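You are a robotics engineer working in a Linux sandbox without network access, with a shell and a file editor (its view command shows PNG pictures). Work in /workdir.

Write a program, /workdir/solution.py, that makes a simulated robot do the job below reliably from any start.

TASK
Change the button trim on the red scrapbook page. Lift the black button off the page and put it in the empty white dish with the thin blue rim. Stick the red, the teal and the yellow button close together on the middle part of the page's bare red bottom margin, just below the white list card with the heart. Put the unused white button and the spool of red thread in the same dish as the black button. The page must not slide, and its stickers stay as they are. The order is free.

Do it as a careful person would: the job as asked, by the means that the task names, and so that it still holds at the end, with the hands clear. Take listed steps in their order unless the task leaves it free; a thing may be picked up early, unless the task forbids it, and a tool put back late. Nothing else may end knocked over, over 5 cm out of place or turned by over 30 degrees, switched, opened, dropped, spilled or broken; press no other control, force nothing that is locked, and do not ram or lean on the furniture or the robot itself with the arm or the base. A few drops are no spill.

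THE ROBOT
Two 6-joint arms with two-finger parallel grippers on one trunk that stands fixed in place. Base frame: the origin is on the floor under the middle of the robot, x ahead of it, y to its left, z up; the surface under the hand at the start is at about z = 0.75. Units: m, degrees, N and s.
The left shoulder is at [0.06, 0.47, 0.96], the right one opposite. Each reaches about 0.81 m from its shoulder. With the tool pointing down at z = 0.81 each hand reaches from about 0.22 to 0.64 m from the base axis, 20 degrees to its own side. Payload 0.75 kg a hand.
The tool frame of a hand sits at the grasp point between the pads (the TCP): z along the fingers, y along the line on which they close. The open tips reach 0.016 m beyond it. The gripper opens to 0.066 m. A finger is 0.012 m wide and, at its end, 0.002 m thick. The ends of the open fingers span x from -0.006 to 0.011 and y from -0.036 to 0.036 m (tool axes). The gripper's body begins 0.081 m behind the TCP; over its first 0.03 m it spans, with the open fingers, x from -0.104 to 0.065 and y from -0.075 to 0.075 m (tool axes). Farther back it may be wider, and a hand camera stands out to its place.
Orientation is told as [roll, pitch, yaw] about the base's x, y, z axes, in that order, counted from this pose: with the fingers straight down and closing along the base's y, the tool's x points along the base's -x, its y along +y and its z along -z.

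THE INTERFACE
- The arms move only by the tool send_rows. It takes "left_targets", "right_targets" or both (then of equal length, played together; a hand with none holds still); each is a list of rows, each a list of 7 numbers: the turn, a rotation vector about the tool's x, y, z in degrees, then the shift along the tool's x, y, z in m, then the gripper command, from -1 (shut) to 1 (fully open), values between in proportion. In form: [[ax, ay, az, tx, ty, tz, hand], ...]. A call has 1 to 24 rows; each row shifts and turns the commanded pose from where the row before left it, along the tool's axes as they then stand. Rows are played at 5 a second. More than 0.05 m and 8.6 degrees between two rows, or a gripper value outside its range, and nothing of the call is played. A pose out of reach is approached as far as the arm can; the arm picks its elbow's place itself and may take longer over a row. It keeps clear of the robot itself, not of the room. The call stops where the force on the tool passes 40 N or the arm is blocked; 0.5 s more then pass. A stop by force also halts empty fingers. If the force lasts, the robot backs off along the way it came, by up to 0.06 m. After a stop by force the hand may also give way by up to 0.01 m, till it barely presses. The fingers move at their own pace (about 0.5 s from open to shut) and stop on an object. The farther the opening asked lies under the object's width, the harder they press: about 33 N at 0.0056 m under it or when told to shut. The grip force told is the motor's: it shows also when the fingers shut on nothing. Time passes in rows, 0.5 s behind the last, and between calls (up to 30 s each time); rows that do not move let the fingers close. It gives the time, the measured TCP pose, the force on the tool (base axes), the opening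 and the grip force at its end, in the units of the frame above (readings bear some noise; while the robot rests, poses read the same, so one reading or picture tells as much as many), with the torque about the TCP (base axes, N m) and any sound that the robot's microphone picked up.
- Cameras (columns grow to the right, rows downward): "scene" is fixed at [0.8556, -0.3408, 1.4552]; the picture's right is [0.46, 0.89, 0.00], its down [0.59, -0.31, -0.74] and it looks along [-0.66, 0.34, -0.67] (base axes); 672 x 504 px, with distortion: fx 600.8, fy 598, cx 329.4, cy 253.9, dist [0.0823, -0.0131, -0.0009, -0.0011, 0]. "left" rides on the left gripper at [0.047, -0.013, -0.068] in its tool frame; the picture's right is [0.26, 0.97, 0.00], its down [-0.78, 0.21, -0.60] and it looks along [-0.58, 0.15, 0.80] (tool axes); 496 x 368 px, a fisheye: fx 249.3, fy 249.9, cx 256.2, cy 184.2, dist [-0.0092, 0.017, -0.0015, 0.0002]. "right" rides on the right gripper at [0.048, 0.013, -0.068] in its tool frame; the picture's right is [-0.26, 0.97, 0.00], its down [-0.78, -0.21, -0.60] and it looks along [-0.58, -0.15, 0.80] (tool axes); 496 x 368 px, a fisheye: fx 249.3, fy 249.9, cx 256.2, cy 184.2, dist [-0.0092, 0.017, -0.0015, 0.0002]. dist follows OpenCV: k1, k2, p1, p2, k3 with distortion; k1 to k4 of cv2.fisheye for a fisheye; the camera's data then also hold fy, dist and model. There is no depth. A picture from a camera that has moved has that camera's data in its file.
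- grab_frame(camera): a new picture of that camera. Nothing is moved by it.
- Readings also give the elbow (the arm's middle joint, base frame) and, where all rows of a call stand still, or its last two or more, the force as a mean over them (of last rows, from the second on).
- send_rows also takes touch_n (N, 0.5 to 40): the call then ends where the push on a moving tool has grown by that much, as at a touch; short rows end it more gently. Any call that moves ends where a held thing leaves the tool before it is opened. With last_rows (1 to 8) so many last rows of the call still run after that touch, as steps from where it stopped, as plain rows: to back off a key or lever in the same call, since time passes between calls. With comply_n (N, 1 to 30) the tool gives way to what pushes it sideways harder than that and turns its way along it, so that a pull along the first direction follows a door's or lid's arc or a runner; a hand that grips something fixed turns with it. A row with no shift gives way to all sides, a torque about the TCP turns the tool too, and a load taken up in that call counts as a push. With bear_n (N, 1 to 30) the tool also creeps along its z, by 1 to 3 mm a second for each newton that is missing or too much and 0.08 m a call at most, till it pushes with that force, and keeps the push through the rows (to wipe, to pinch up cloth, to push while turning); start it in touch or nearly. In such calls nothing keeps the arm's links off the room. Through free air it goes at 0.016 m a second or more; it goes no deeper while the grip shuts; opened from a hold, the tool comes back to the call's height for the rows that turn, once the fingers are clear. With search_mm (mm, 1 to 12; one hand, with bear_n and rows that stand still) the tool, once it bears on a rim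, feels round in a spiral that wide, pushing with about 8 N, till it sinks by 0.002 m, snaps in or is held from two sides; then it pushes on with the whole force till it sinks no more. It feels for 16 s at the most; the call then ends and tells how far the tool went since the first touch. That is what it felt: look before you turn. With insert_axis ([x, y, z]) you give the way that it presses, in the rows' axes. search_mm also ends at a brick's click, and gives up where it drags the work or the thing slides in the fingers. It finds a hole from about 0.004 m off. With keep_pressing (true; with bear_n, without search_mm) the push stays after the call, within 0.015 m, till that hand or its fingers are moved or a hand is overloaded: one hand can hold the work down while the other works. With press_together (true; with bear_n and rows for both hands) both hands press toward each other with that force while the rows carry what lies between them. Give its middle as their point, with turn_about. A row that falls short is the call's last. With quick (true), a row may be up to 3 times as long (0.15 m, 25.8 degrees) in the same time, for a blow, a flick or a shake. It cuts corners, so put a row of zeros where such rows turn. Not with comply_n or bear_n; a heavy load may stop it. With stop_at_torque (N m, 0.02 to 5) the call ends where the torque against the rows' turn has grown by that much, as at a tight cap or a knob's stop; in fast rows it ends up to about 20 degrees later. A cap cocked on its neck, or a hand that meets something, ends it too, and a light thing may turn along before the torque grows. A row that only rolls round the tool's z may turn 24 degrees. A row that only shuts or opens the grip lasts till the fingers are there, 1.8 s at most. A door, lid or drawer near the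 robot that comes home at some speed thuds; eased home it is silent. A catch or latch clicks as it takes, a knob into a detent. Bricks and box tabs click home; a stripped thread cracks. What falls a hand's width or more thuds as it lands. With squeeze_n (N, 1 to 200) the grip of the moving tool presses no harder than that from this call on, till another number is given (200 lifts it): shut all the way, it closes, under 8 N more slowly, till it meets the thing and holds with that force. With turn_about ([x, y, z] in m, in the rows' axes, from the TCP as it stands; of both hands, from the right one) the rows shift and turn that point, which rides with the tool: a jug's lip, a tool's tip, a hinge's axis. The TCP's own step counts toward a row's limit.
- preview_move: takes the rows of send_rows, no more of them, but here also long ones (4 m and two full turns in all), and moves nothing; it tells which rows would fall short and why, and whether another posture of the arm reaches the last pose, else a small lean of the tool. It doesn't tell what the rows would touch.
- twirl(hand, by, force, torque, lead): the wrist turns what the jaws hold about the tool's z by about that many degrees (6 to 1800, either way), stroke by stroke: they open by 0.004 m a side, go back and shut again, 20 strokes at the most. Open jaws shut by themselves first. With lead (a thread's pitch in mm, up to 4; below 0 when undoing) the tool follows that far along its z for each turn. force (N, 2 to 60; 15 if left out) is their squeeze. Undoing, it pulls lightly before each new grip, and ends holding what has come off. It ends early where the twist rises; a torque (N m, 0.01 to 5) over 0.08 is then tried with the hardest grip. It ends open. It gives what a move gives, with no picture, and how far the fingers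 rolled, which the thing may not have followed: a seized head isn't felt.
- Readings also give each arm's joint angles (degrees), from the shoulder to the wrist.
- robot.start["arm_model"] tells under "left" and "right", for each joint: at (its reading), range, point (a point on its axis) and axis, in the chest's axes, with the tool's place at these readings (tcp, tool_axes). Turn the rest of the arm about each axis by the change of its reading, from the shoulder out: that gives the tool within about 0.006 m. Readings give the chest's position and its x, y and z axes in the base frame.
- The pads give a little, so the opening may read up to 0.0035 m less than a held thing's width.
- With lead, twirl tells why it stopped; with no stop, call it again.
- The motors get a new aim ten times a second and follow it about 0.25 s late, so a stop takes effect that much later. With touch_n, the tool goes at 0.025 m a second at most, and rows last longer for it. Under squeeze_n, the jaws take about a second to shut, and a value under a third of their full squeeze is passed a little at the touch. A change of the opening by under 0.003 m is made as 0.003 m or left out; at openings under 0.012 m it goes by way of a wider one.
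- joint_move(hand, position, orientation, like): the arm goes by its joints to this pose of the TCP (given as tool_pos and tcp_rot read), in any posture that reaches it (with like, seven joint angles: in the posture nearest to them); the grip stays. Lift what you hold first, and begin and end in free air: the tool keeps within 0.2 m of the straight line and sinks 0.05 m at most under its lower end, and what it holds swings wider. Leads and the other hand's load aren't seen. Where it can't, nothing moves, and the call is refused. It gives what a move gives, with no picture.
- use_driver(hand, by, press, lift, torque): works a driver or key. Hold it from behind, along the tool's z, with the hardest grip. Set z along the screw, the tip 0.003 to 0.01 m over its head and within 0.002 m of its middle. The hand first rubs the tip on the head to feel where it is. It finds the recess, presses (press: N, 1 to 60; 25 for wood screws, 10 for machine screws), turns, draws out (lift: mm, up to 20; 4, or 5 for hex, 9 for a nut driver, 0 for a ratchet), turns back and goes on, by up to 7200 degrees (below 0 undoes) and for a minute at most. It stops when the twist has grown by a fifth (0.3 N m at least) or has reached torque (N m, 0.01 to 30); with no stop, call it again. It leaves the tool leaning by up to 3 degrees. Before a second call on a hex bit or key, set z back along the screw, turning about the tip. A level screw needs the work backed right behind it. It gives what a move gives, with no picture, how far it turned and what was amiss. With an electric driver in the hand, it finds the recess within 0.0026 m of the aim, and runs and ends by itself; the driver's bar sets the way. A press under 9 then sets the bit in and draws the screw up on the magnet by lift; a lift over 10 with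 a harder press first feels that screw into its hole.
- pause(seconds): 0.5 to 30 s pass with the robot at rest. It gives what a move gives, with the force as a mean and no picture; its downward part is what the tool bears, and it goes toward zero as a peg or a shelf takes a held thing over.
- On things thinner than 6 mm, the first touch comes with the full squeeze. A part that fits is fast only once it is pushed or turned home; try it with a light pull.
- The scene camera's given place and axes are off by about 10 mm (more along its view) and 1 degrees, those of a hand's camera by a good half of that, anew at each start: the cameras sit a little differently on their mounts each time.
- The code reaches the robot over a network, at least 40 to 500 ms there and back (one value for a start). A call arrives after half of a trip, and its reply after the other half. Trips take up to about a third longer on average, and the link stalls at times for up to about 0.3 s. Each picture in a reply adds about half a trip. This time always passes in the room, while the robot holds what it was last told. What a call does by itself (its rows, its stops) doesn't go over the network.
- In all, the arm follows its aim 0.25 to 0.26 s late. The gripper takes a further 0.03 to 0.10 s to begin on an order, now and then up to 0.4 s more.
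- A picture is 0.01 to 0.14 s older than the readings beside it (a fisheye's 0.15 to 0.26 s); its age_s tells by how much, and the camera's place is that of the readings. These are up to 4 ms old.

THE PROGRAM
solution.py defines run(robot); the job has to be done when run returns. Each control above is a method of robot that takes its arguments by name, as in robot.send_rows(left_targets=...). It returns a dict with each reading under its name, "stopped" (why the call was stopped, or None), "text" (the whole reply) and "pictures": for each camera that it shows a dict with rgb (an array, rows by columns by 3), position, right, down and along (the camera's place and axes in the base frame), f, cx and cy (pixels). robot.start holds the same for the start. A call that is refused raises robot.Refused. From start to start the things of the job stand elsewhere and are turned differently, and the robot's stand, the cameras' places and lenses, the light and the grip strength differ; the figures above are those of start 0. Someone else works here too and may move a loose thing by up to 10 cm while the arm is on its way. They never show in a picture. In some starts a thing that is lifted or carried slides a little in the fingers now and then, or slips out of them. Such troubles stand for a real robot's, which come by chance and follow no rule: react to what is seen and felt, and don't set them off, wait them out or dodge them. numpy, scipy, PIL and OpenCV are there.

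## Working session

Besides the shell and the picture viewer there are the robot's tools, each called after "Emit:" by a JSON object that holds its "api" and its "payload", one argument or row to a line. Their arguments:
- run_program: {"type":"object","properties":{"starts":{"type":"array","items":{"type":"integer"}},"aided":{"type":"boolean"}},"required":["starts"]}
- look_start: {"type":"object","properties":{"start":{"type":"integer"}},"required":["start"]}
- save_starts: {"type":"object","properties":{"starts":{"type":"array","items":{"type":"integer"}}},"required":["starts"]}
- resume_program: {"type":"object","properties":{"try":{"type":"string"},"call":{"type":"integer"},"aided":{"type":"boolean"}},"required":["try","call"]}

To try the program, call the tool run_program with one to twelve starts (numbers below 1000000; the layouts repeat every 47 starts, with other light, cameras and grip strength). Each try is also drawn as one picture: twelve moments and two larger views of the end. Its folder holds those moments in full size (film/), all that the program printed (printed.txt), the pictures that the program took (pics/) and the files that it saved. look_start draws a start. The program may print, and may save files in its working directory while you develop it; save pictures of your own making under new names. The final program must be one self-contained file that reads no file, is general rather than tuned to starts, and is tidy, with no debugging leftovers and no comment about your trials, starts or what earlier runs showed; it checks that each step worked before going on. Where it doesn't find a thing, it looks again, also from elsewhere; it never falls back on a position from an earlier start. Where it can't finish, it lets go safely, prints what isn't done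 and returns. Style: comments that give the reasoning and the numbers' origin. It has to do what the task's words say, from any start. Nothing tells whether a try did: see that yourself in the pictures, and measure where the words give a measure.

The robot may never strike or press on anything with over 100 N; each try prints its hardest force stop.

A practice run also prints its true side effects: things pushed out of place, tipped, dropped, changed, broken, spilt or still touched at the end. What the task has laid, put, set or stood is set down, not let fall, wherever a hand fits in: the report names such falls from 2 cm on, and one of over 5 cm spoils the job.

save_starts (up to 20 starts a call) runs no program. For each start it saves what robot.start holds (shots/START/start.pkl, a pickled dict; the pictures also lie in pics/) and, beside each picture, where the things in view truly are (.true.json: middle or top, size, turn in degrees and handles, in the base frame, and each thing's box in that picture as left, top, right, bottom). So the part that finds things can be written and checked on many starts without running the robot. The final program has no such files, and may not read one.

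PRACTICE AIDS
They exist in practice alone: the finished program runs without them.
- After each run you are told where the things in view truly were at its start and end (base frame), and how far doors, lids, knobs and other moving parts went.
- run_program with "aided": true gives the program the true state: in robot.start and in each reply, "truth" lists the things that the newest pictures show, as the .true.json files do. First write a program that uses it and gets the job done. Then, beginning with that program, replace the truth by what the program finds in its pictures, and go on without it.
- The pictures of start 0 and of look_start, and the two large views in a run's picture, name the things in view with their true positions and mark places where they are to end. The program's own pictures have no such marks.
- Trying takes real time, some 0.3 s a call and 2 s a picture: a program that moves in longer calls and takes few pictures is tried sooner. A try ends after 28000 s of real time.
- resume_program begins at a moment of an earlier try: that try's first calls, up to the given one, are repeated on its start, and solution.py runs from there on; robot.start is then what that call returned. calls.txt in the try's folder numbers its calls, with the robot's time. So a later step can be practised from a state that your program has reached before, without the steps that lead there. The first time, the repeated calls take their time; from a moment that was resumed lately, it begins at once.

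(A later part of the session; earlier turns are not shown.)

```bash
cd /workdir && wc -l src/*.py && cat src/1_geom.py src/2_arm.py
```

```text
  222 src/1_geom.py
  170 src/2_arm.py
  136 src/3_calib.py
  101 src/4_page.py
  172 src/5_things.py
   76 src/6_plan.py
  203 src/7_bench.py
  291 src/8_job.py
 1371 total
"""Change the button trim on a scrapbook page.

The arms' readings are a centimetre and some degrees off, so the program first calibrates joints and
cameras against the print on the page and against its own fingertips. Each thing is then taken and set
down under the eye of the hand's camera, with the fingers leaning away from the shoulder: upright they
do not reach the page. Units: metres, degrees, newtons; base frame unless told otherwise.
"""
import collections
import contextlib
import itertools

import cv2
import numpy as np
from scipy import ndimage
from scipy.optimize import least_squares
from scipy.spatial.transform import Rotation

TABLE = 0.75                    # the work surface, as given
PAPER = TABLE + 0.0003          # the page's red paper; its photos and cards lie up to 5 mm higher
UP = np.array([0.0, 0.0, 1.0])

# Outline of a finger's end in the tool frame, with y counted outward from the pad: far end and near end of
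# the back's edge, the two corners of the tip, far end of the pad's edge. Measured in the hand cameras.
FINGER = np.array([[13.46, 11.76, -8.0], [8.42, 1.97, 16.0], [5.81, 0.07, 16.06],
                   [-1.27, -0.04, 15.86], [-12.24, 2.98, -15.0]]) / 1000
TIP = np.array([-0.0013, 0.0, 0.016])   # between the two tip corners that are lowest when the hand leans
FULL_GAP = 0.066
SQUEEZE = 20                    # ample for these light things, and it leaves the thread undented


class Trouble(Exception):
    """A step did not work out; the text says what was seen."""


class Halt(Trouble):
    """The robot ended a move early."""


class Unseen(Trouble):
    """A thing was not found, though the whole table was searched."""


# ---------------------------------------------------------------- geometry

def turn(axis, degrees):
    """Rotation matrix about x, y or z (axis 0, 1 or 2)."""
    c, s = np.cos(np.radians(degrees)), np.sin(np.radians(degrees))
    i, j = (axis + 1) % 3, (axis + 2) % 3
    m = np.eye(3)
    m[i, i], m[i, j], m[j, i], m[j, j] = c, -s, s, c
    return m


def twist(vector):
    """Rotation matrix of a rotation vector in degrees."""
    return cv2.Rodrigues(np.radians(np.asarray(vector, float)))[0]


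def unit(degrees):
    """Level unit vector(s) of a compass direction."""
    return np.stack([np.cos(np.radians(degrees)), np.sin(np.radians(degrees))], -1)


def bearing(vector):
    return np.degrees(np.arctan2(vector[1], vector[0]))


def wrap(degrees):
    return (degrees + 180) % 360 - 180


def at(xy, z):
    """Point(s) above xy at height z."""
    xy = np.asarray(xy, float)[..., :2]
    return np.concatenate([xy, np.broadcast_to(z, xy.shape[:-1])[..., None]], -1)


def apart(a, b):
    """Level distance."""
    return np.linalg.norm(np.asarray(a)[..., :2] - np.asarray(b)[..., :2], axis=-1)


def leaning(heading, tilt):
    """Tool axes with the fingers pointing tilt degrees off the vertical toward heading.

    The jaws close level, across the heading, and the hand's camera is on top: at a tilt of 29 degrees it
    looks straight down on the fingertips.
    """
    return turn(2, heading) @ turn(1, -tilt) @ np.diag([1.0, -1.0, -1.0])


class Chain:
    """Kinematics of one arm. Joints: swing, lift, elbow bend, forearm roll, wrist bend, hand roll."""

    TOOL = turn(1, 90)      # tool axes in the forearm's frame with a straight wrist

    def __init__(self, start, side):
        model = start["arm_model"][side]
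        points = np.array(model["point"])
        self.shoulder = points[1] + start["chest position"]
        self.upper = np.linalg.norm(points[3] - points[1])
        self.fore = np.linalg.norm(points[5] - points[3])
        self.hand = np.linalg.norm(model["tcp"] - points[5])

    def forward(self, q):
        swing = turn(2, q[0])
        forearm = swing @ turn(1, q[2] - q[1])
        axes = forearm @ turn(0, q[3]) @ turn(1, q[4]) @ turn(0, q[5]) @ self.TOOL
        elbow = self.shoulder + self.upper * (swing @ turn(1, -q[1]))[:, 0]
        return elbow + self.fore * forearm[:, 0] + self.hand * axes[:, 2], axes

    def inverse(self, position, axes):
        """Joints with the elbow up and the wrist bent down; beyond reach the elbow comes out straight."""
        wrist = position - self.hand * axes[:, 2] - self.shoulder
        span, a, b = np.linalg.norm(wrist), self.upper, self.fore
        bend = np.arccos(np.clip((span ** 2 - a * a - b * b) / (2 * a * b), -1, 1))
        lift = np.degrees(np.arcsin(wrist[2] / span) + np.arctan2(b * np.sin(bend), a + b * np.cos(bend)))
        swing, bend = bearing(wrist), np.degrees(bend)
        m = (turn(2, swing) @ turn(1, bend - lift)).T @ axes @ self.TOOL.T
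        wrist_joints = np.arctan2([m[1, 0], np.hypot(m[0, 1], m[0, 2]), m[0, 1]], [-m[2, 0], m[0, 0], m[0, 2]])
        return np.r_[swing, lift, bend, np.degrees(wrist_joints)]


# ---------------------------------------------------------------- cameras

def sample(image, pixels):
    """Image values (all channels) at fractional pixels of any shape."""
    flat = np.nan_to_num(pixels).astype(np.float32)
    rows = flat.reshape(-1, flat.shape[-2], 2)
    values = cv2.remap(image, rows, None, cv2.INTER_LINEAR, borderMode=cv2.BORDER_CONSTANT)
    return values.reshape(pixels.shape[:-1] + image.shape[2:])


class View:
    """A picture with its lens. Its pose follows the owner's calibration (an Arm or the SceneCamera)."""

    def __init__(self, picture, owner, q=None, gap=None):
        self.rgb = np.asarray(picture["rgb"], np.float32)
        self.focal = np.array([picture["f"], picture.get("fy", picture["f"])])
        self.middle = np.array([picture["cx"], picture["cy"]])
        self.dist = np.array(picture.get("dist", np.zeros(5)), float)
        self.fisheye = picture.get("model") == "fisheye"
        self.owner, self.q, self.gap = owner, q, gap
        self.features = None
        self.place()
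        self.valid = self.usable_pixels()

    def place(self):
        self.position, self.axes = self.owner.camera_pose(self.q, self.owner.errors)

    def pixels(self, rays):
        """Pixels of directions given in the camera's axes."""
        d, across = self.dist, np.hypot(rays[..., 0], rays[..., 1]) + 1e-12
        angle = np.arctan2(across, rays[..., 2])
        if self.fisheye:
            t = np.minimum(angle, 1.6) ** 2
            flat = rays[..., :2] * (angle * (1 + t * (d[0] + t * (d[1] + t * (d[2] + t * d[3])))) / across)[..., None]
        else:
            radius = np.tan(np.minimum(angle, 0.9))     # the lens formula holds only near the picture
            x, y, t = rays[..., 0] * radius / across, rays[..., 1] * radius / across, radius ** 2
            k = 1 + t * (d[0] + t * (d[1] + t * d[4]))
            flat = np.stack([x * k + 2 * d[2] * x * y + d[3] * (t + 2 * x * x),
                             y * k + d[2] * (t + 2 * y * y) + 2 * d[3] * x * y], -1)
        return flat * self.focal + self.middle

    def project(self, points):
        return self.pixels((points - self.position) @ self.axes)

    def usable_pixels(self):
        """1 where the picture shows the room: not the fingers, nor the fisheye's dark corners."""
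        valid = np.zeros(self.rgb.shape[:2], np.float32)
        valid[2:-2, 2:-2] = 1
        if self.q is None:
            return valid
        rows, columns = np.indices(valid.shape)
        valid[np.hypot(columns - self.middle[0], rows - self.middle[1]) > 1.04 * self.focal[0]] = 0
        position, axes = self.owner.mount(self.owner.errors)
        knuckle = [[0.02, 0.08, -0.07], [0.025, 0.036, -0.048], [0.024, 0.024, -0.04]]
        bulk = np.vstack([knuckle, FINGER, [[-0.03, 0.004, -0.07], [-0.03, 0.08, -0.07]]])
        for side in (1, -1):
            corners = (bulk + [0, self.gap / 2, 0]) * [1, side, 1]
            outline = np.concatenate([np.linspace(a, b, 8) for a, b in zip(corners, np.roll(corners, -1, 0))])
            outline = np.round(self.pixels((outline - position) @ axes)).astype(np.int32)
            cv2.fillPoly(valid, [outline], 0)
            cv2.polylines(valid, [outline], True, 0, 5)
        return valid

    def colours(self, points):
        """Colours at points in the room, and whether the picture shows each."""
        pixels = self.project(points)
        return sample(self.rgb, pixels), sample(self.valid, pixels) > 0.99


class Grid:
    """A square patch of the table as an image: rows run along x, columns along y."""

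    def __init__(self, middle, half, step):
        self.step, self.corner = step, np.asarray(middle)[:2] - half
        count = np.round(2 * np.broadcast_to(half, 2) / step).astype(int) + 1
        self.xy = self.corner + step * np.moveaxis(np.indices(count), 0, -1)

    def picture(self, view, z):
        """What the view shows of the level plane at height z, as seen from straight above."""
        return view.colours(at(self.xy, z))


def picture_pose(picture):
    axes = np.column_stack([picture["right"], picture["down"], picture["along"]])
    return np.array(picture["position"], float), Rotation.from_matrix(axes).as_matrix()


class SceneCamera:
    """The fixed camera; errors are its shift (mm) and its turn (degrees) from the given pose."""

    SPREAD = np.array([10, 10, 10, 1, 1, 1.0])      # as given for this camera

    def __init__(self, picture):
        self.position, self.axes = picture_pose(picture)
        self.errors = np.zeros(6)

    def camera_pose(self, _, errors):
        return self.position + errors[:3] / 1000, twist(errors[3:]) @ self.axes
# ---------------------------------------------------------------- the arms

class Arm:
    """One arm with its camera. Joint vectors q are as read; points and axes are true, by the calibration.

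    errors: six joint offsets (degrees), then the camera's shift (mm) and turn (degrees) on its mount.
    """

    SPREAD = np.array([1.5, 1, 1, 2.5, 2, 2, 5, 5, 5, 0.4, 0.4, 0.5])
    # How far a joint's command must come back before friction lets the joint turn round: a little under
    # what the readings show, so that a correction falls short rather than overshoots.
    PLAY = np.array([0.25, 2.0, 0.7, 0.6, 0.5, 0.6])
    PRESS = 0.014       # the soft joints bear with about 0.5 N for each millimetre of command: 7 N

    def __init__(self, robot, side):
        self.robot, self.side, self.chain = robot, side, Chain(robot.start, side)
        self.outward = 1 if side == "left" else -1
        self.errors = np.zeros(12)
        self.read(robot.start)
        position, axes = self.chain.forward(self.q)
        camera, camera_axes = picture_pose(robot.start["pictures"][side])
        self.given_mount = (camera - position) @ axes, axes.T @ camera_axes
        self.command = self.q.copy()
        self.opening, self.load = FULL_GAP, None
        self.touches = []       # how far above a known surface the tips read when they pressed on it
        self.lead = np.array([-self.PLAY / 2, self.PLAY / 2])   # command minus reading, moving back and forth
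        self.lead[:, 1] += 0.5                                  # the arm's weight makes the lift joint sag

    def read(self, reply):
        # The pose is told ten times finer than the joint angles, so the joints are taken from it.
        roll, pitch, yaw = reply[self.side + "_tcp_rot"]
        axes = turn(2, yaw) @ turn(1, pitch) @ turn(0, roll) @ np.diag([-1.0, 1.0, -1.0])
        self.q = self.chain.inverse(np.array(reply[self.side + "_tool_pos"]), axes)
        self.gap = reply[self.side + "_finger_gap"]

    def mount(self, errors):
        return self.given_mount[0] + errors[6:9] / 1000, twist(errors[9:]) @ self.given_mount[1]

    def camera_pose(self, q, errors):
        position, axes = self.chain.forward(q + errors[:6])
        shift, mount_axes = self.mount(errors)
        return position + axes @ shift, axes @ mount_axes

    def pose(self, q=None):
        """The true place of the fingertips and the tool's true axes."""
        position, axes = self.chain.forward((self.q if q is None else q) + self.errors[:6])
        return position + axes @ TIP, axes

    @property
    def tip(self):
        return self.pose()[0]

    def joints(self, tip, axes):
        return self.chain.inverse(tip - axes @ TIP, axes) - self.errors[:6]

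    def levers(self, q=None):
        """How the fingertips move (m per degree) with each joint, as columns."""
        q = self.q if q is None else q
        tip = self.pose(q)[0]
        return np.column_stack([(self.pose(q + 0.1 * e)[0] - tip) * 10 for e in np.eye(6)])

    def look(self):
        picture = self.robot.grab_frame(camera=self.side)["pictures"][self.side]
        return View(picture, self, self.q.copy(), self.gap)

    def play(self, commands, step=0.04, rests=2, **options):
        """Command a list of joint vectors, in rows of at most step and 7.5 degrees, then some rows of rest."""
        grip = float(np.clip(2 * self.opening / FULL_GAP - 1, -1, 1))

        def row(a, b):
            (position, axes), (next_position, next_axes) = self.chain.forward(a), self.chain.forward(b)
            return np.r_[Rotation.from_matrix(axes.T @ next_axes).as_rotvec(degrees=True), (next_position - position) @ axes]

        def stations_after(a, b):
            for count in itertools.count(1):
                stations = np.linspace(a, b, count + 1)
                sizes = np.linalg.norm(np.reshape([row(*pair) for pair in zip(stations, stations[1:])], (-1, 2, 3)), axis=2)
                if (sizes < (7.5, step)).all():
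                    return stations[1:]

        commands = [self.command, *commands]
        stations = [q for pair in zip(commands, commands[1:]) for q in stations_after(*pair)] + commands[-1:] * rests
        for part in np.array_split(stations, -(-len(stations) // 24)):
            rows = [[*row(*pair).tolist(), grip] for pair in zip([self.command, *part], part)]
            try:
                reply = self.robot.send_rows(**{self.side + "_targets": rows}, **options)
            except self.robot.Refused as refusal:
                raise Halt(f"a move of the {self.side} hand was refused: {refusal}") from refusal
            self.read(reply)
            halted = reply["stopped"] or "out of reach" in reply["text"]
            self.command = self.q.copy() if halted else part[-1]        # a halt takes the command back to the hand
            self.check_load()
            if halted:
                raise Halt(f"the {self.side} hand was {reply['stopped'] or 'sent out of reach'}")

    def follow(self, path, **options):
        """Move through joint vectors, leading each joint by what its friction needs in its direction."""
        lead, turned_at, sense, commands = self.command - self.q, self.q, np.zeros(6), []
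        for before, q in zip([self.q, *path], path):
            way = np.sign(q - before) * (abs(q - before) > 0.02)
            turned_at = np.where((way != 0) & (way != sense), before, turned_at)
            sense = np.where(way != 0, way, sense)
            lead = np.select([way > 0, way < 0], [np.maximum(lead, self.lead[1]), np.minimum(lead, self.lead[0])], lead)
            commands.append(q + lead)
        self.play(commands, **options)
        for joint in np.flatnonzero((self.q - turned_at) * sense > 0.1):
            forth, lag = int(sense[joint] > 0), (self.command - self.q)[joint]
            self.lead[forth, joint] = lag
            if joint != 1:      # the lift joint's friction grows with its load: one way tells little of the other
                self.lead[1 - forth, joint] = lag - sense[joint] * self.PLAY[joint]

    def nudge(self, goal):
        """A move of a few millimetres by swing, lift and wrist alone.

        The nearly straight elbow would have to turn far for it, and make the lift joint turn round.
        """
        joints, levers = [0, 1, 4], self.levers()
        change = np.zeros(6)
        change[joints] = np.linalg.solve(levers[:, joints], goal - self.tip)
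        change[abs(change) * np.linalg.norm(levers, axis=0) < 0.0004] = 0
        self.follow([self.q + change], step=0.006, rests=1)

    def lift_step(self, height):
        """The turn of the lift joint alone that raises the tips by height.

        Friction holds the other joints meanwhile, so the tips do not wander while they touch the page.
        """
        return np.eye(6)[1] * height / self.levers()[2, 1]

    def grip(self, opening):
        self.opening = opening
        self.play([], rests=2, squeeze_n=SQUEEZE)

    def check_load(self):
        """The pads give, so a held thing reads up to 3.5 mm thinner than it is."""
        load = self.load
        if load and not -0.0045 < self.gap - load.waist < 0.002:
            load.xy, self.load = self.tip[:2], None
            raise Trouble(f"the {load.name} is not held: the fingers are {self.gap * 1000:.0f} mm apart")

    def aim(self, goal, tolerance):
        """Bring the tips to where the lift joint alone takes them down to goal; tells how far off they stay."""
        for tries_left in range(5, -1, -1):
            lever = self.levers()[:, 1]
            arc, height = lever / lever[2], self.tip[2] - goal[2]
            miss = apart(self.tip, goal + arc * height)
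            if miss < tolerance or not tries_left:
                return miss
            # Each nudge goes down a little: turning the lift joint round would cost its whole play.
            self.nudge(goal + arc * max(height - 0.0008, min(height, 0.004)))

    def sink(self, z):
        """Lower the tips to z by the lift joint, which sticks and slips by about a millimetre."""
        for _ in range(6):
            rest = self.tip[2] - z
            if rest < 0.0005:
                break
            self.play([self.command - self.lift_step(max(rest - 0.001, 0.001))], step=0.0015, rests=1)
        # Left at the edge of its play, the joint would creep on.
        self.play([self.command + np.eye(6)[1] * self.PLAY[1] / 3], rests=0)

    def press(self, z):
        """Bear on what lies at height z for a second. Tells how far above z the tips were held up."""
        self.play([self.command - self.lift_step(self.tip[2] - z + self.PRESS)], step=0.002, rests=3)
        return self.tip[2] - z

    def rise(self, height):
        """Straight up; by the lift joint alone at first, as the others would move before it has turned round."""
        tip, axes = self.pose()
        self.follow([self.q + self.lift_step(0.012), self.joints(tip + height * UP, axes)], step=0.008, rests=1)
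```

```bash
cd /workdir && cat src/3_calib.py src/4_page.py
```

```text
# ---------------------------------------------------------------- calibration

def finger_outline(view, errors):
    """Pixels along the edges of both open fingers, and the normals that point off them."""
    position, axes = view.owner.mount(errors)
    pixels, normals = [], []
    for side in (1, -1):
        corners = (FINGER + [0, view.gap / 2, 0]) * [1, side, 1]
        for first, count in ((0, 10), (2, 6), (3, 12)):
            a, b = corners[first], corners[first + 1]
            points = a + np.linspace(0.15, 0.85, count)[:, None] * (b - a)
            edge = view.pixels((points - position) @ axes)
            along = np.gradient(edge, axis=0) * side
            pixels.append(edge)
            normals.append(along[:, ::-1] * [-1, 1] / np.linalg.norm(along, axis=1)[:, None])
    return np.vstack(pixels), np.vstack(normals)


def find_fingers(views):
    """Find the open fingers' edges in one hand's pictures and fit the camera's mount to them.

    Returns the misfit (pixels) as a function of that arm's errors.
    """
    view, arm = views[0], views[0].owner
    # The background changes from picture to picture and is mostly light; the black fingers stay.
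    light = np.percentile([v.rgb.max(2) for v in views], 75, axis=0).astype(np.float32)
    light = np.minimum(light / np.median(light[:80, 150:350]), 0.8)
    blurred = cv2.GaussianBlur(light, (0, 0), 1.5)
    # The mount is off by up to 15 mm, which is 40 pixels at the fingertips: first a plain search.
    shifts = np.array(list(itertools.product(range(-44, 45, 2), repeat=2)))[:, None]
    best = []
    for depth in range(-16, 17, 4):
        edge, normals = finger_outline(view, np.r_[np.zeros(8), depth, 0, 0, 0])
        step = (sample(blurred, edge + shifts + 3 * normals) - sample(blurred, edge + shifts - 3 * normals)).mean(1)
        best.append((step.max(), edge + shifts[step.argmax()]))
    contrast, found = max(best, key=lambda entry: entry[0])
    if contrast < 0.15:
        raise Trouble(f"the {arm.side} camera does not show its fingers")

    def with_mount(mount):
        return np.r_[arm.errors[:6], mount, np.zeros(6 - len(mount))]

    mount = least_squares(lambda m: (finger_outline(view, with_mount(m))[0] - found).ravel(), np.zeros(3)).x
    mount = np.r_[mount, 0, 0, 0]
    sharp = cv2.GaussianBlur(light, (0, 0), 0.7)
    for width in (5, 3, 2):
        edge, normals = finger_outline(view, with_mount(mount))
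        offsets = np.arange(-width, width + 0.01, 0.1)
        across = edge[:, None] + offsets[:, None] * normals[:, None]
        step = sample(sharp, across + 0.7 * normals[:, None]) - sample(sharp, across - 0.7 * normals[:, None])
        found = edge + offsets[step.argmax(1)][:, None] * normals

        def misfit(errors, found=found, normals=normals):
            return ((finger_outline(view, errors)[0] - found) * normals).sum(1)

        mount = least_squares(lambda m: np.r_[misfit(with_mount(m)) / 0.5, m / arm.SPREAD[6:]], mount, loss="soft_l1").x
    arm.errors = with_mount(mount)
    return misfit


class Calibration:
    """Fits the joints' offsets and the cameras' mounts so that all pictures agree on the flat page."""

    def __init__(self, owners):
        self.owners, self.views, self.pairs, self.fingers = owners, [], [], {}
        self.sift = cv2.SIFT_create(1500, contrastThreshold=0.02)

    def describe(self, view, page):
        """Features of the page's print: place, ray, descriptor, and whether each is on the red paper."""
        grid = Grid(page.middle, 0.21, 0.0007)
        rgb, valid = grid.picture(view, PAPER)
        valid &= page.covers(grid.xy, 0.02)
        mask = cv2.erode(valid.astype(np.uint8), np.ones((15, 15), np.uint8))
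        points, descriptors = self.sift.detectAndCompute(rgb.mean(2).astype(np.uint8), mask)
        if len(points) < 20:
            return None
        xy = grid.corner + grid.step * np.array([point.pt[::-1] for point in points])
        rays = (at(xy, PAPER) - view.position) @ view.axes
        red = cv2.blur((rgb[..., 0] > 1.4 * rgb[..., 1:].max(2)).astype(np.float32), (15, 15))
        on_paper = red[tuple(np.round((xy - grid.corner) / grid.step).astype(int).T)] > 0.6
        return xy, rays / np.linalg.norm(rays, axis=1)[:, None], descriptors, on_paper

    @staticmethod
    def match(a, b):
        """Rays of the same spots of print in two views, or None."""
        pairs = np.array([(m.queryIdx, m.trainIdx) for m, second in cv2.BFMatcher().knnMatch(a[2], b[2], k=2)
                          if m.distance < 0.75 * second.distance and apart(a[0][m.queryIdx], b[0][m.trainIdx]) < 0.07])
        if len(pairs) < 20:
            return None
        _, agree = cv2.findHomography(a[0][pairs[:, 0]] * 1000, b[0][pairs[:, 1]] * 1000, cv2.RANSAC, 1.5)
        if agree is None or agree.sum() < 20:
            return None
        pairs = pairs[agree[:, 0] > 0]
        on_paper = a[3][pairs[:, 0]]
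        pairs = np.vstack([part[::len(part) // 30 + 1] for part in (pairs[on_paper], pairs[~on_paper])])
        return a[1][pairs[:, 0]], b[1][pairs[:, 1]], a[3][pairs[:, 0]]

    def add(self, view, page):
        view.features = self.describe(view, page)
        if view.features is None:
            return
        for other in self.views:
            rays = self.match(view.features, other.features)
            if rays is not None:
                self.pairs.append((view, other, *rays))
        self.views.append(view)

    def links(self, owner):
        """How many pairs of this owner's own views share print."""
        return sum(a.owner is owner and b.owner is owner for a, b, *_ in self.pairs)

    def misfit(self, vector):
        errors = dict(zip(self.owners, np.split(vector, np.cumsum([len(o.errors) for o in self.owners])[:-1])))
        poses = {view: view.owner.camera_pose(view.q, errors[view.owner]) for view in self.views}
        parts = []
        for a, b, rays_a, rays_b, on_paper in self.pairs:
            spots, slopes, pixel = [], [], []
            for view, rays in ((a, rays_a), (b, rays_b)):
                position, rays = poses[view][0], rays @ poses[view][1].T
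                slopes.append(rays[:, :2] / rays[:, 2:])
                spots.append(position[:2] + (PAPER - position[2]) * slopes[-1])
                pixel.append((PAPER - position[2]) / rays[:, 2] / view.focal[0])
            gap, parallax, noise = spots[0] - spots[1], slopes[0] - slopes[1], 0.5 * np.hypot(*pixel)
            # Print off the red paper lies at an unknown height: leave out what a height would explain.
            height = ~on_paper * (gap * parallax).sum(1) / ((parallax ** 2).sum(1) + (noise / 0.005) ** 2)
            parts.append(((gap - height[:, None] * parallax) / noise[:, None]).ravel())
        parts += [misfit(errors[arm]) / 0.3 for arm, misfit in self.fingers.items()]
        return np.concatenate(parts + [errors[owner] / owner.SPREAD for owner in self.owners])

    def solve(self):
        vector = np.concatenate([owner.errors for owner in self.owners])
        vector = least_squares(self.misfit, vector, loss="soft_l1", max_nfev=25, ftol=1e-5).x
        for owner in self.owners:
            owner.errors, vector = vector[:len(owner.errors)], vector[len(owner.errors):]
        for view in self.views:
            view.place()
# ---------------------------------------------------------------- the page

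def ramp(value, low, high):
    """0 at low, 1 at high, linear between."""
    return np.clip((value - low) / (high - low), 0, 1)


def tints(rgb):
    """Red and blue against green as log ratios, which shade and exposure leave nearly alone."""
    logs = np.log(rgb + 8)
    return logs[..., 0] - logs[..., 1], logs[..., 2] - logs[..., 1]


def redness(rgb):
    red, blue = tints(rgb)
    return ramp(red, 0.25, 0.5) * ramp(blue, -0.45, -0.25)


def blueness(rgb):
    red, blue = tints(rgb)
    return ramp(blue - red, 0.4, 0.7) * ramp(blue, 0.1, 0.25)


class Page:
    """The 12 inch page. Its own frame: u to the right and v upward as one reads it, from its middle."""

    HALF = 0.1525
    # What covers the red paper, as (left, right, bottom, top), measured on a flattened picture of the page:
    # left photo with its stickers, the strip beside it, typewriter, list card, right panel, dotted tab.
    COVERED = np.array([[-152.5, -33, -82, 98], [-152.5, -102, -123, 0], [-102, -49, -107, 0],
                        [-58, 17.5, -99, 4], [24, 152.5, -113, 94], [47.5, 86, -139, 117]]) / 1000
    SKIES = np.array([[-125, -33, -35, 57], [40, 110, -60, 87]]) / 1000     # the blue of the photos

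    def __init__(self, views):
        """Search the whole table, at any turn, for the pattern of red paper and blue photos."""
        grid, patch = Grid((0.6, 0.0), np.array([0.5, 0.7]), 0.005), Grid((0, 0), 0.26, 0.005)
        pictures = [grid.picture(view, PAPER) for view in views]
        pictures = [(rgb, valid & (rgb.max(-1) > 60)) for rgb, valid in pictures]      # the arms are black
        count = sum(valid for _, valid in pictures)
        red, blue = (np.float32(sum(colour(rgb) * valid for rgb, valid in pictures) / np.maximum(count, 1))
                     for colour in (redness, blueness))

        def overlap(image, pattern):
            return cv2.filter2D(np.float32(image), -1, np.float32(pattern), borderType=cv2.BORDER_CONSTANT)

        best = (0, None, None)
        for yaw in range(0, 360, 4):
            uv = patch.xy @ turn(2, yaw)[:2, :2]
            near = abs(uv).max(-1) < self.HALF + 0.03
            bare, sky = self.bare(uv, 0.005), self.inside(uv, self.SKIES, 0.005)
            # Colour where it belongs counts for the pose; colour elsewhere, or missing, counts against it.
            score = overlap(red, 2.6 * bare - near) + overlap(blue, 2.6 * sky - near) - 0.6 * overlap(count > 0, bare + sky)
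            if score.max() > best[0]:
                best = score.max(), grid.xy.reshape(-1, 2)[score.argmax()], yaw
        self.score, self.middle, self.yaw = best
        if self.score * grid.step ** 2 < 0.004:     # the pattern has 0.045 square metres: a tenth of it will do
            raise Trouble("the red page is not to be seen")

    @staticmethod
    def inside(uv, boxes, blur):
        """1 within any of the boxes, 0 outside, with edges that are blur wide."""
        u, v = uv[..., :1], uv[..., 1:]
        depth = np.minimum(np.minimum(u - boxes[:, 0], boxes[:, 1] - u), np.minimum(v - boxes[:, 2], boxes[:, 3] - v))
        return ramp(depth.max(-1), -blur / 2, blur / 2)

    def bare(self, uv, blur):
        return ramp(self.HALF - abs(uv).max(-1), -blur / 2, blur / 2) * (1 - self.inside(uv, self.COVERED, blur))

    def local(self, xy):
        return (np.asarray(xy)[..., :2] - self.middle) @ turn(2, self.yaw)[:2, :2]

    def world(self, uv):
        return self.middle + turn(2, self.yaw)[:2, :2] @ uv

    def covers(self, xy, margin=0.0):
        return abs(self.local(xy)).max(-1) < self.HALF + margin

    def refine(self, views):
        """Fit the outline of the bare red paper near the bottom margin; returns the share that agrees."""
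        grid = Grid(self.world((0, -0.12)), 0.2, 0.0015)
        xy, red = [], []
        for view in views:
            rgb, valid = grid.picture(view, PAPER)
            # Closing fills in the white script, whose strokes are up to 3 mm wide.
            found = cv2.morphologyEx(np.float32(redness(rgb) * valid), cv2.MORPH_CLOSE, np.ones((3, 3)))
            valid = ndimage.binary_erosion(valid, iterations=2) & self.covers(grid.xy, 0.02) & (self.local(grid.xy)[..., 1] < -0.09)
            xy.append(grid.xy[valid])
            red.append(found[valid])
        xy, red = np.vstack(xy), np.concatenate(red)
        if red.sum() * grid.step ** 2 < 0.001:
            return 0.0
        for blur in (0.02, 0.004):
            uv = self.local(xy)

            def misfit(change, uv=uv, blur=blur):
                return self.bare((uv - change[:2] / 1000) @ turn(2, change[2])[:2, :2], blur) - red

            change = least_squares(lambda c: np.r_[misfit(c), 0.1 * c], np.zeros(3), diff_step=0.01, max_nfev=15).x
            self.middle, self.yaw = self.world(change[:2] / 1000), self.yaw + change[2]
        wanted = self.bare(self.local(xy), 0.004)
        return np.minimum(wanted, red).sum() / np.maximum(wanted, red).sum()
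```

```bash
cd /workdir && cat src/5_things.py src/6_plan.py
```

```text
# ---------------------------------------------------------------- the loose things

class Flat:
    """A view flattened at one height, in millimetres, for asking what lies around every second point of it."""

    RIM = 60        # the widest circle that is asked for

    def __init__(self, view, grid, z):
        self.view, self.xy = view, grid.xy[::2, ::2]
        rgb, valid = grid.picture(view, z)
        rgb[~valid] = np.nan
        self.red, self.blue = tints(rgb)
        # Log brightness, 0 for the white table, which fills the brightest tenth of any picture.
        self.light = np.log((rgb.max(-1) + 8) / np.percentile(view.rgb.max(-1), 90))
        rays = at(self.xy, z) - view.position
        distance = np.linalg.norm(rays, axis=-1)
        self.pixel = distance * np.sqrt(distance / abs(rays[..., 2])) / view.focal[0]       # what a pixel covers

    def around(self, image, radius, count=24):
        """The image's values at count places on a circle about each point, along the first axis."""
        padded, (rows, columns) = np.pad(image, self.RIM, constant_values=np.nan), image.shape
        steps = self.RIM + np.round(1000 * radius * unit(np.arange(count) * 360 / count)).astype(int)
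        return np.stack([padded[i:i + rows:2, j:j + columns:2] for i, j in steps])

    def tinted(self, tint):
        """1 where the colour has the given hue, though gloss may halve its strength; no tint stands for grey."""
        strength = np.hypot(*tint)
        if not strength:
            return ramp(np.hypot(self.red, self.blue), 0.3, 0.17)       # lamps and cameras tinge a grey by 0.1
        along, across = (self.red * tint[0] + self.blue * tint[1]) / strength, (self.red * tint[1] - self.blue * tint[0]) / strength
        return ramp(along / strength, 0.3, 0.5) * ramp(abs(across), 0.35, 0.2)

    def darkest(self):
        return cv2.erode(np.nan_to_num(self.light, nan=9), np.ones((3, 3))) + 0 * self.light


def share(evidence, least=0.5):
    """Mean over a circle; NaN where less than that part of the circle is in view."""
    count = np.isfinite(evidence).sum(0)
    return np.nansum(evidence, 0) / np.where(count >= least * len(evidence), count, np.nan)


class Thing:
    """Something round. xy is its last known place, floor the height that it stands on, and seen tells
    whether a picture has shown it there.

    The fingertips take it GRIP_HEIGHT above its floor and GRIP_AHEAD beyond its middle, come down with
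    ROOM to spare on either side, and let it go RELEASE above its new floor.
    """

    def __init__(self, name, diameter, height, waist=None):
        self.name, self.radius, self.height, self.waist = name, diameter / 2, height, waist or diameter
        self.xy, self.floor, self.seen = None, TABLE, False
        self.decoys = []        # places that looked like it from afar, but not from close by

    @property
    def top(self):
        return self.floor + self.height

    def surface(self, distance):
        """The height of its top at this distance from its middle."""
        return self.top

    def locate(self, views, middle, half, page, avoid=()):
        """Its likeliest place within a patch and how likely that is, from 0 to 1; sharper views count more."""
        grid = Grid(middle, np.asarray(half) + self.radius + 0.006, 0.001)
        total, weights = 0, 1e-9
        for view in views:
            flat = Flat(view, grid, self.top)
            likeness = self.likeness(flat, page)
            weight = np.isfinite(likeness) * np.minimum(0.0012 / flat.pixel, 1) ** 3
            total, weights = total + np.nan_to_num(likeness) * weight, weights + weight
        score = total / (weights + 0.05) * (abs(flat.xy - np.asarray(middle)[:2]) <= half).all(-1)
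        for spot in (*avoid, *self.decoys):
            score[apart(flat.xy, spot) < 0.02] = 0
        best = np.unravel_index(score.argmax(), score.shape)
        return flat.xy[best], score[best]

    def centre(self, view, xy, z, least=0.15):
        """Its middle, to a fraction of a millimetre, within 7 mm of xy with its top at height z; or None.

        The holes give it: whatever shows through them differs from the plain face around them. The match
        runs up to 1 and must reach least; print comes to a third at the most.
        """
        plain = self.radius - 0.003
        grid, patch = Grid(xy, plain + 0.007, 0.0002), Grid((0, 0), plain, 0.0002)
        rgb, valid = grid.picture(view, z)
        smooth = cv2.medianBlur(rgb.astype(np.uint8), 2 * round(2.5 * self.HOLE / grid.step) + 1)
        odd = np.float32(valid * ramp(abs(np.log((rgb + 8) / (smooth + 8.0))).mean(-1), self.HOLE_CONTRAST / 5, self.HOLE_CONTRAST))
        scores = []
        for angle in range(0, 90, 10):
            distance = apart(patch.xy[..., None, :], self.HOLE_RING * unit(angle + np.arange(4) * 90)).min(-1)
            holes, face = distance < self.HOLE, (distance > self.HOLE) & (apart(patch.xy, (0, 0)) < plain)
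            scores.append(cv2.filter2D(odd, -1, holes / holes.sum() - 2 * face / face.sum()))
        score = np.max(scores, 0) * (apart(grid.xy, xy) < 0.007)
        self.last = score.max()  #DEV
        return grid.xy.reshape(-1, 2)[score.argmax()] if score.max() > least else None


class Button(Thing):
    """5.5 mm thick, with four holes. tint is as tints() gives it."""

    HOLE, HOLE_RING, HOLE_CONTRAST = 0.00115, 0.0038, 0.2
    # It is let go just clear of the page: while it is both held and stuck, the arm's tremor would move the page.
    GRIP_HEIGHT, GRIP_AHEAD, ROOM, RELEASE = 0.0025, 0.0, 0.0045, 0.0035

    def __init__(self, name, diameter, tint, dark=False):
        super().__init__(name, diameter, 0.0055)
        self.tint, self.dark = tint, dark

    def likeness(self, flat, page):
        colour, darkest, white = flat.tinted(self.tint), flat.darkest(), not (self.dark or any(self.tint))
        if not any(self.tint):
            colour *= abs(self.dark - ramp(flat.light, -1.3, -0.95))
        face = flat.around(flat.light, 0.0078)
        plain = share(flat.around(colour, 0.0078) * flat.around(colour, 0.75 * self.radius) * ramp(abs(face - share(face)), 0.3, 0.15))
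        if white:       # white on white shows only by the ring of shade around it, 5 to 20 % deep
            beyond = flat.around(flat.light, self.radius + 0.01)
            shade = np.minimum(face, beyond + 0.04) - flat.around(darkest, self.radius + 0.001)
            outline = share(ramp(shade, 0.02, 0.07) * ramp(abs(beyond - share(beyond)), 0.4, 0.2)) ** 3
            outline *= ramp(share(face) - share(flat.around(darkest, 0.003)), 0.01, 0.06)
        else:
            outline = share(1 - flat.around(colour, self.radius + 0.005)) ** 2
        # Four dark spots a quarter turn apart, at any of six turns, with the face's own colour between them.
        spots = flat.around(darkest, self.HOLE_RING).reshape(4, 6, *face.shape[1:]).max(0)
        between = np.roll(flat.around(flat.light, self.HOLE_RING), 3, 0).reshape(4, 6, *face.shape[1:]).mean(0)
        holes = np.nan_to_num(ramp((np.minimum(between, share(face)) - spots).max(0), 0.05, 0.3))
        # The page's print has all colours, so there the holes have to show.
        unprinted = ~page.covers(flat.xy, 0.005) | self.dark
        return np.fmax(unprinted * plain * outline * (0.7 + 0.3 * holes), 0.75 * plain ** 4 * holes)


class Spool(Thing):
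    """Standing: a white top with one hole, above the red thread."""

    HOLE, HOLE_RING, HOLE_CONTRAST = 0.00325, 0.0, 1.0      # the hole is far darker than any shade on the top
    # The leaning pads cross its axis a little above the tips, at about the height of its middle.
    GRIP_HEIGHT, GRIP_AHEAD, ROOM, RELEASE = 0.018, 0.005, 0.01, -0.0005

    def likeness(self, flat, page):
        face = flat.around(flat.light, 0.009)
        plain = share(flat.around(flat.tinted((0, 0)) * ramp(flat.light, -1.5, -1.1), 0.009) * ramp(abs(face - share(face)), 0.3, 0.15))
        depth = share(face) - flat.around(flat.light, 0.001, 4).max(0)
        # Seen aslant, the thread shows beside the top; from straight above, the hole is black.
        toward = flat.view.position[:2] - flat.xy
        slant = np.linalg.norm(toward, axis=-1) / (flat.view.position[2] - self.top)
        toward /= np.linalg.norm(toward, axis=-1)[..., None] + 1e-9
        (thread, seen), (left, _), (right, _) = (
            flat.view.colours(at(flat.xy + 0.012 * toward + aside * toward[..., ::-1] * (1, -1), self.floor + 0.014))
            for aside in (0, 0.02, -0.02))
        thread = redness(thread) * (1 - 0.6 * np.maximum(redness(left), redness(right)))
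        aslant = np.where(seen, thread * ramp(depth, 0.03, 0.2), np.nan)
        likeness = plain * np.where(slant > 0.25, aslant, ramp(depth, 0.5, 1.0))
        return likeness * np.where(page.covers(flat.xy), 0.6, 1)


class Dish(Thing):
    """A shallow white bowl; found by touch, its flat bottom is 8 mm above the table and 60 mm wide."""

    BOTTOM, FLAT = 0.008, 0.03

    def surface(self, distance):
        return self.floor + np.interp(distance, (self.FLAT, self.radius), (self.BOTTOM, self.height))

    def likeness(self, flat, page):
        white = flat.tinted((0, 0)) * ramp(flat.light, -1.6, -1.2)
        inside, farther_in = flat.around(flat.light, self.radius - 0.0055, 36), flat.around(flat.light, self.radius - 0.0105, 36)
        rim = ramp(inside - flat.around(flat.darkest(), self.radius - 0.001, 36), 0.04, 0.14) * ramp(abs(inside - farther_in), 0.2, 0.1)
        # Fingers that are over it hide most of the rim; away from its known place, a short arc may be a shadow's.
        known = self.xy is not None and apart(flat.xy, self.xy) < 0.015
        rim = share(rim * flat.around(white, self.radius - 0.0055, 36), np.where(known, 0.3, 0.55))
        return rim ** 2 * np.nan_to_num(share(flat.around(white, 0.038)), nan=1)
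# ---------------------------------------------------------------- poses and routes

PLATFORM_FRONT, PLATFORM_TOP = 0.178, 0.83      # the robot's own deck, which overhangs the table's near edge
TILTS = (24, 28, 32, 35, 38)                    # at 38 degrees the hand's underside is 28 mm above the tips

Stance = collections.namedtuple("Stance", "cost heading")


def hand_points(opening):
    """Points along the edges of the hand that may touch something, in the tool frame, from the tips."""
    finger = [(FINGER[3], (-0.022, 0.005, -0.045)), (FINGER[1], (0.022, 0.028, -0.042)), (FINGER[3], FINGER[1])]
    # The rail that the fingers ride on, and the housing that hangs under it, within the given outline.
    body = [((-0.035, 0, -0.081), (-0.035, 0.075, -0.081)), ((0.035, 0, -0.081), (0.035, 0.075, -0.081)),
            ((-0.104, 0, -0.097), (-0.104, 0.025, -0.097)), ((-0.112, 0.025, -0.12), (-0.06, 0.025, -0.085))]
    half = np.vstack([np.linspace(a, b, 7) + (0, opening / 2, 0) for a, b in finger] + [np.linspace(a, b, 5) for a, b in body])
    return np.vstack([half, half * (1, -1, 1)]) - TIP


def headroom(points, things, margin):
    """The least height of the points above the things, and the deck, that lie within margin of them."""
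    ground = np.where(points[:, 0] < PLATFORM_FRONT + margin, PLATFORM_TOP, 0.0)
    for thing in things:
        distance = apart(points, thing.xy)
        ground = np.where(distance < thing.radius + margin, np.maximum(ground, thing.surface(distance + margin)), ground)
    return (points[:, 2] - ground).min()


def strain(q):
    """How awkward a posture is: 0 at ease, infinite where it will not do.

    Near a straight elbow the joints' friction reads as a force of 40 N and stops the arm; near a straight
    wrist the two rolls swing about; the rolls end at 175 degrees.
    """
    _, _, elbow, forearm_roll, wrist, hand_roll = q
    if not (28 < elbow < 150 and 18 < wrist < 115 and max(abs(forearm_roll), abs(hand_roll)) < 165):
        return np.inf
    return (max(55 - elbow, 0) / 10) ** 2 + (max(elbow - 125, 0) / 15) ** 2 + (max(34 - wrist, 0) / 7) ** 2


def best_stance(arm, tip, opening, things, tilt, dislike):
    """The heading in which this arm has the most ease and room with its fingertips at tip."""
    best, points = Stance(np.inf, 0), hand_points(opening)
    radial = bearing(tip - arm.chain.shoulder)
    for offset in range(-120, 121, 4):
        axes = leaning(radial + offset, tilt)
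        # Headings turned toward the robot keep the hand's bulk off the deck, and need no long roll between them.
        cost = ((tilt - 31) / 6) ** 2 + min(((offset * arm.outward + 35) / 70) ** 2, 1.5)
        cost += strain(arm.joints(tip, axes)) + dislike(radial + offset)
        if cost < best.cost:
            placed = tip + points @ axes.T
            cost += sum(price for margin, price in ((0.015, 1), (0.008, 3), (0.003, 30)) if headroom(placed, things, margin) < margin / 3)
            best = min(best, Stance(cost, radial + offset))
    return best


def route(arm, goal, things, cruise, hanging=0.0):
    """Joint vectors that take the tips straight to those of goal, at the height cruise or over what is higher.

    The three wrist joints turn evenly, which keeps them off their ends; the other three carry the tips.
    """
    start, end = arm.tip, arm.pose(goal)[0]
    count = int(max(apart(start, end) / 0.025, abs(goal - arm.q)[3:].max() / 7)) + 2
    postures, line = np.linspace(arm.q, goal, count), np.linspace(start, end, count)

    def carry(q, tip):
        for _ in range(3):
            q = q + np.r_[np.clip(np.linalg.solve(arm.levers(q)[:, :3], tip - arm.pose(q)[0]), -15, 15), 0, 0, 0]
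        return q

    points = hand_points(arm.gap)
    for q, tip in zip(postures, line):
        placed = tip + points @ arm.pose(carry(q, tip))[1].T - hanging * UP
        # The arm tracks its path within about 12 mm.
        tip[2] += max(0.0, cruise - tip[2], 0.014 - headroom(placed, things, 0.02))
    line[:, 2] = (line[:, 2] - np.maximum(apart(line[:, None], line) - 0.025, 0)).max(1)     # climb early, at 45 degrees
    return [carry(q, tip) for q, tip in zip(postures, line)] + [goal]
```

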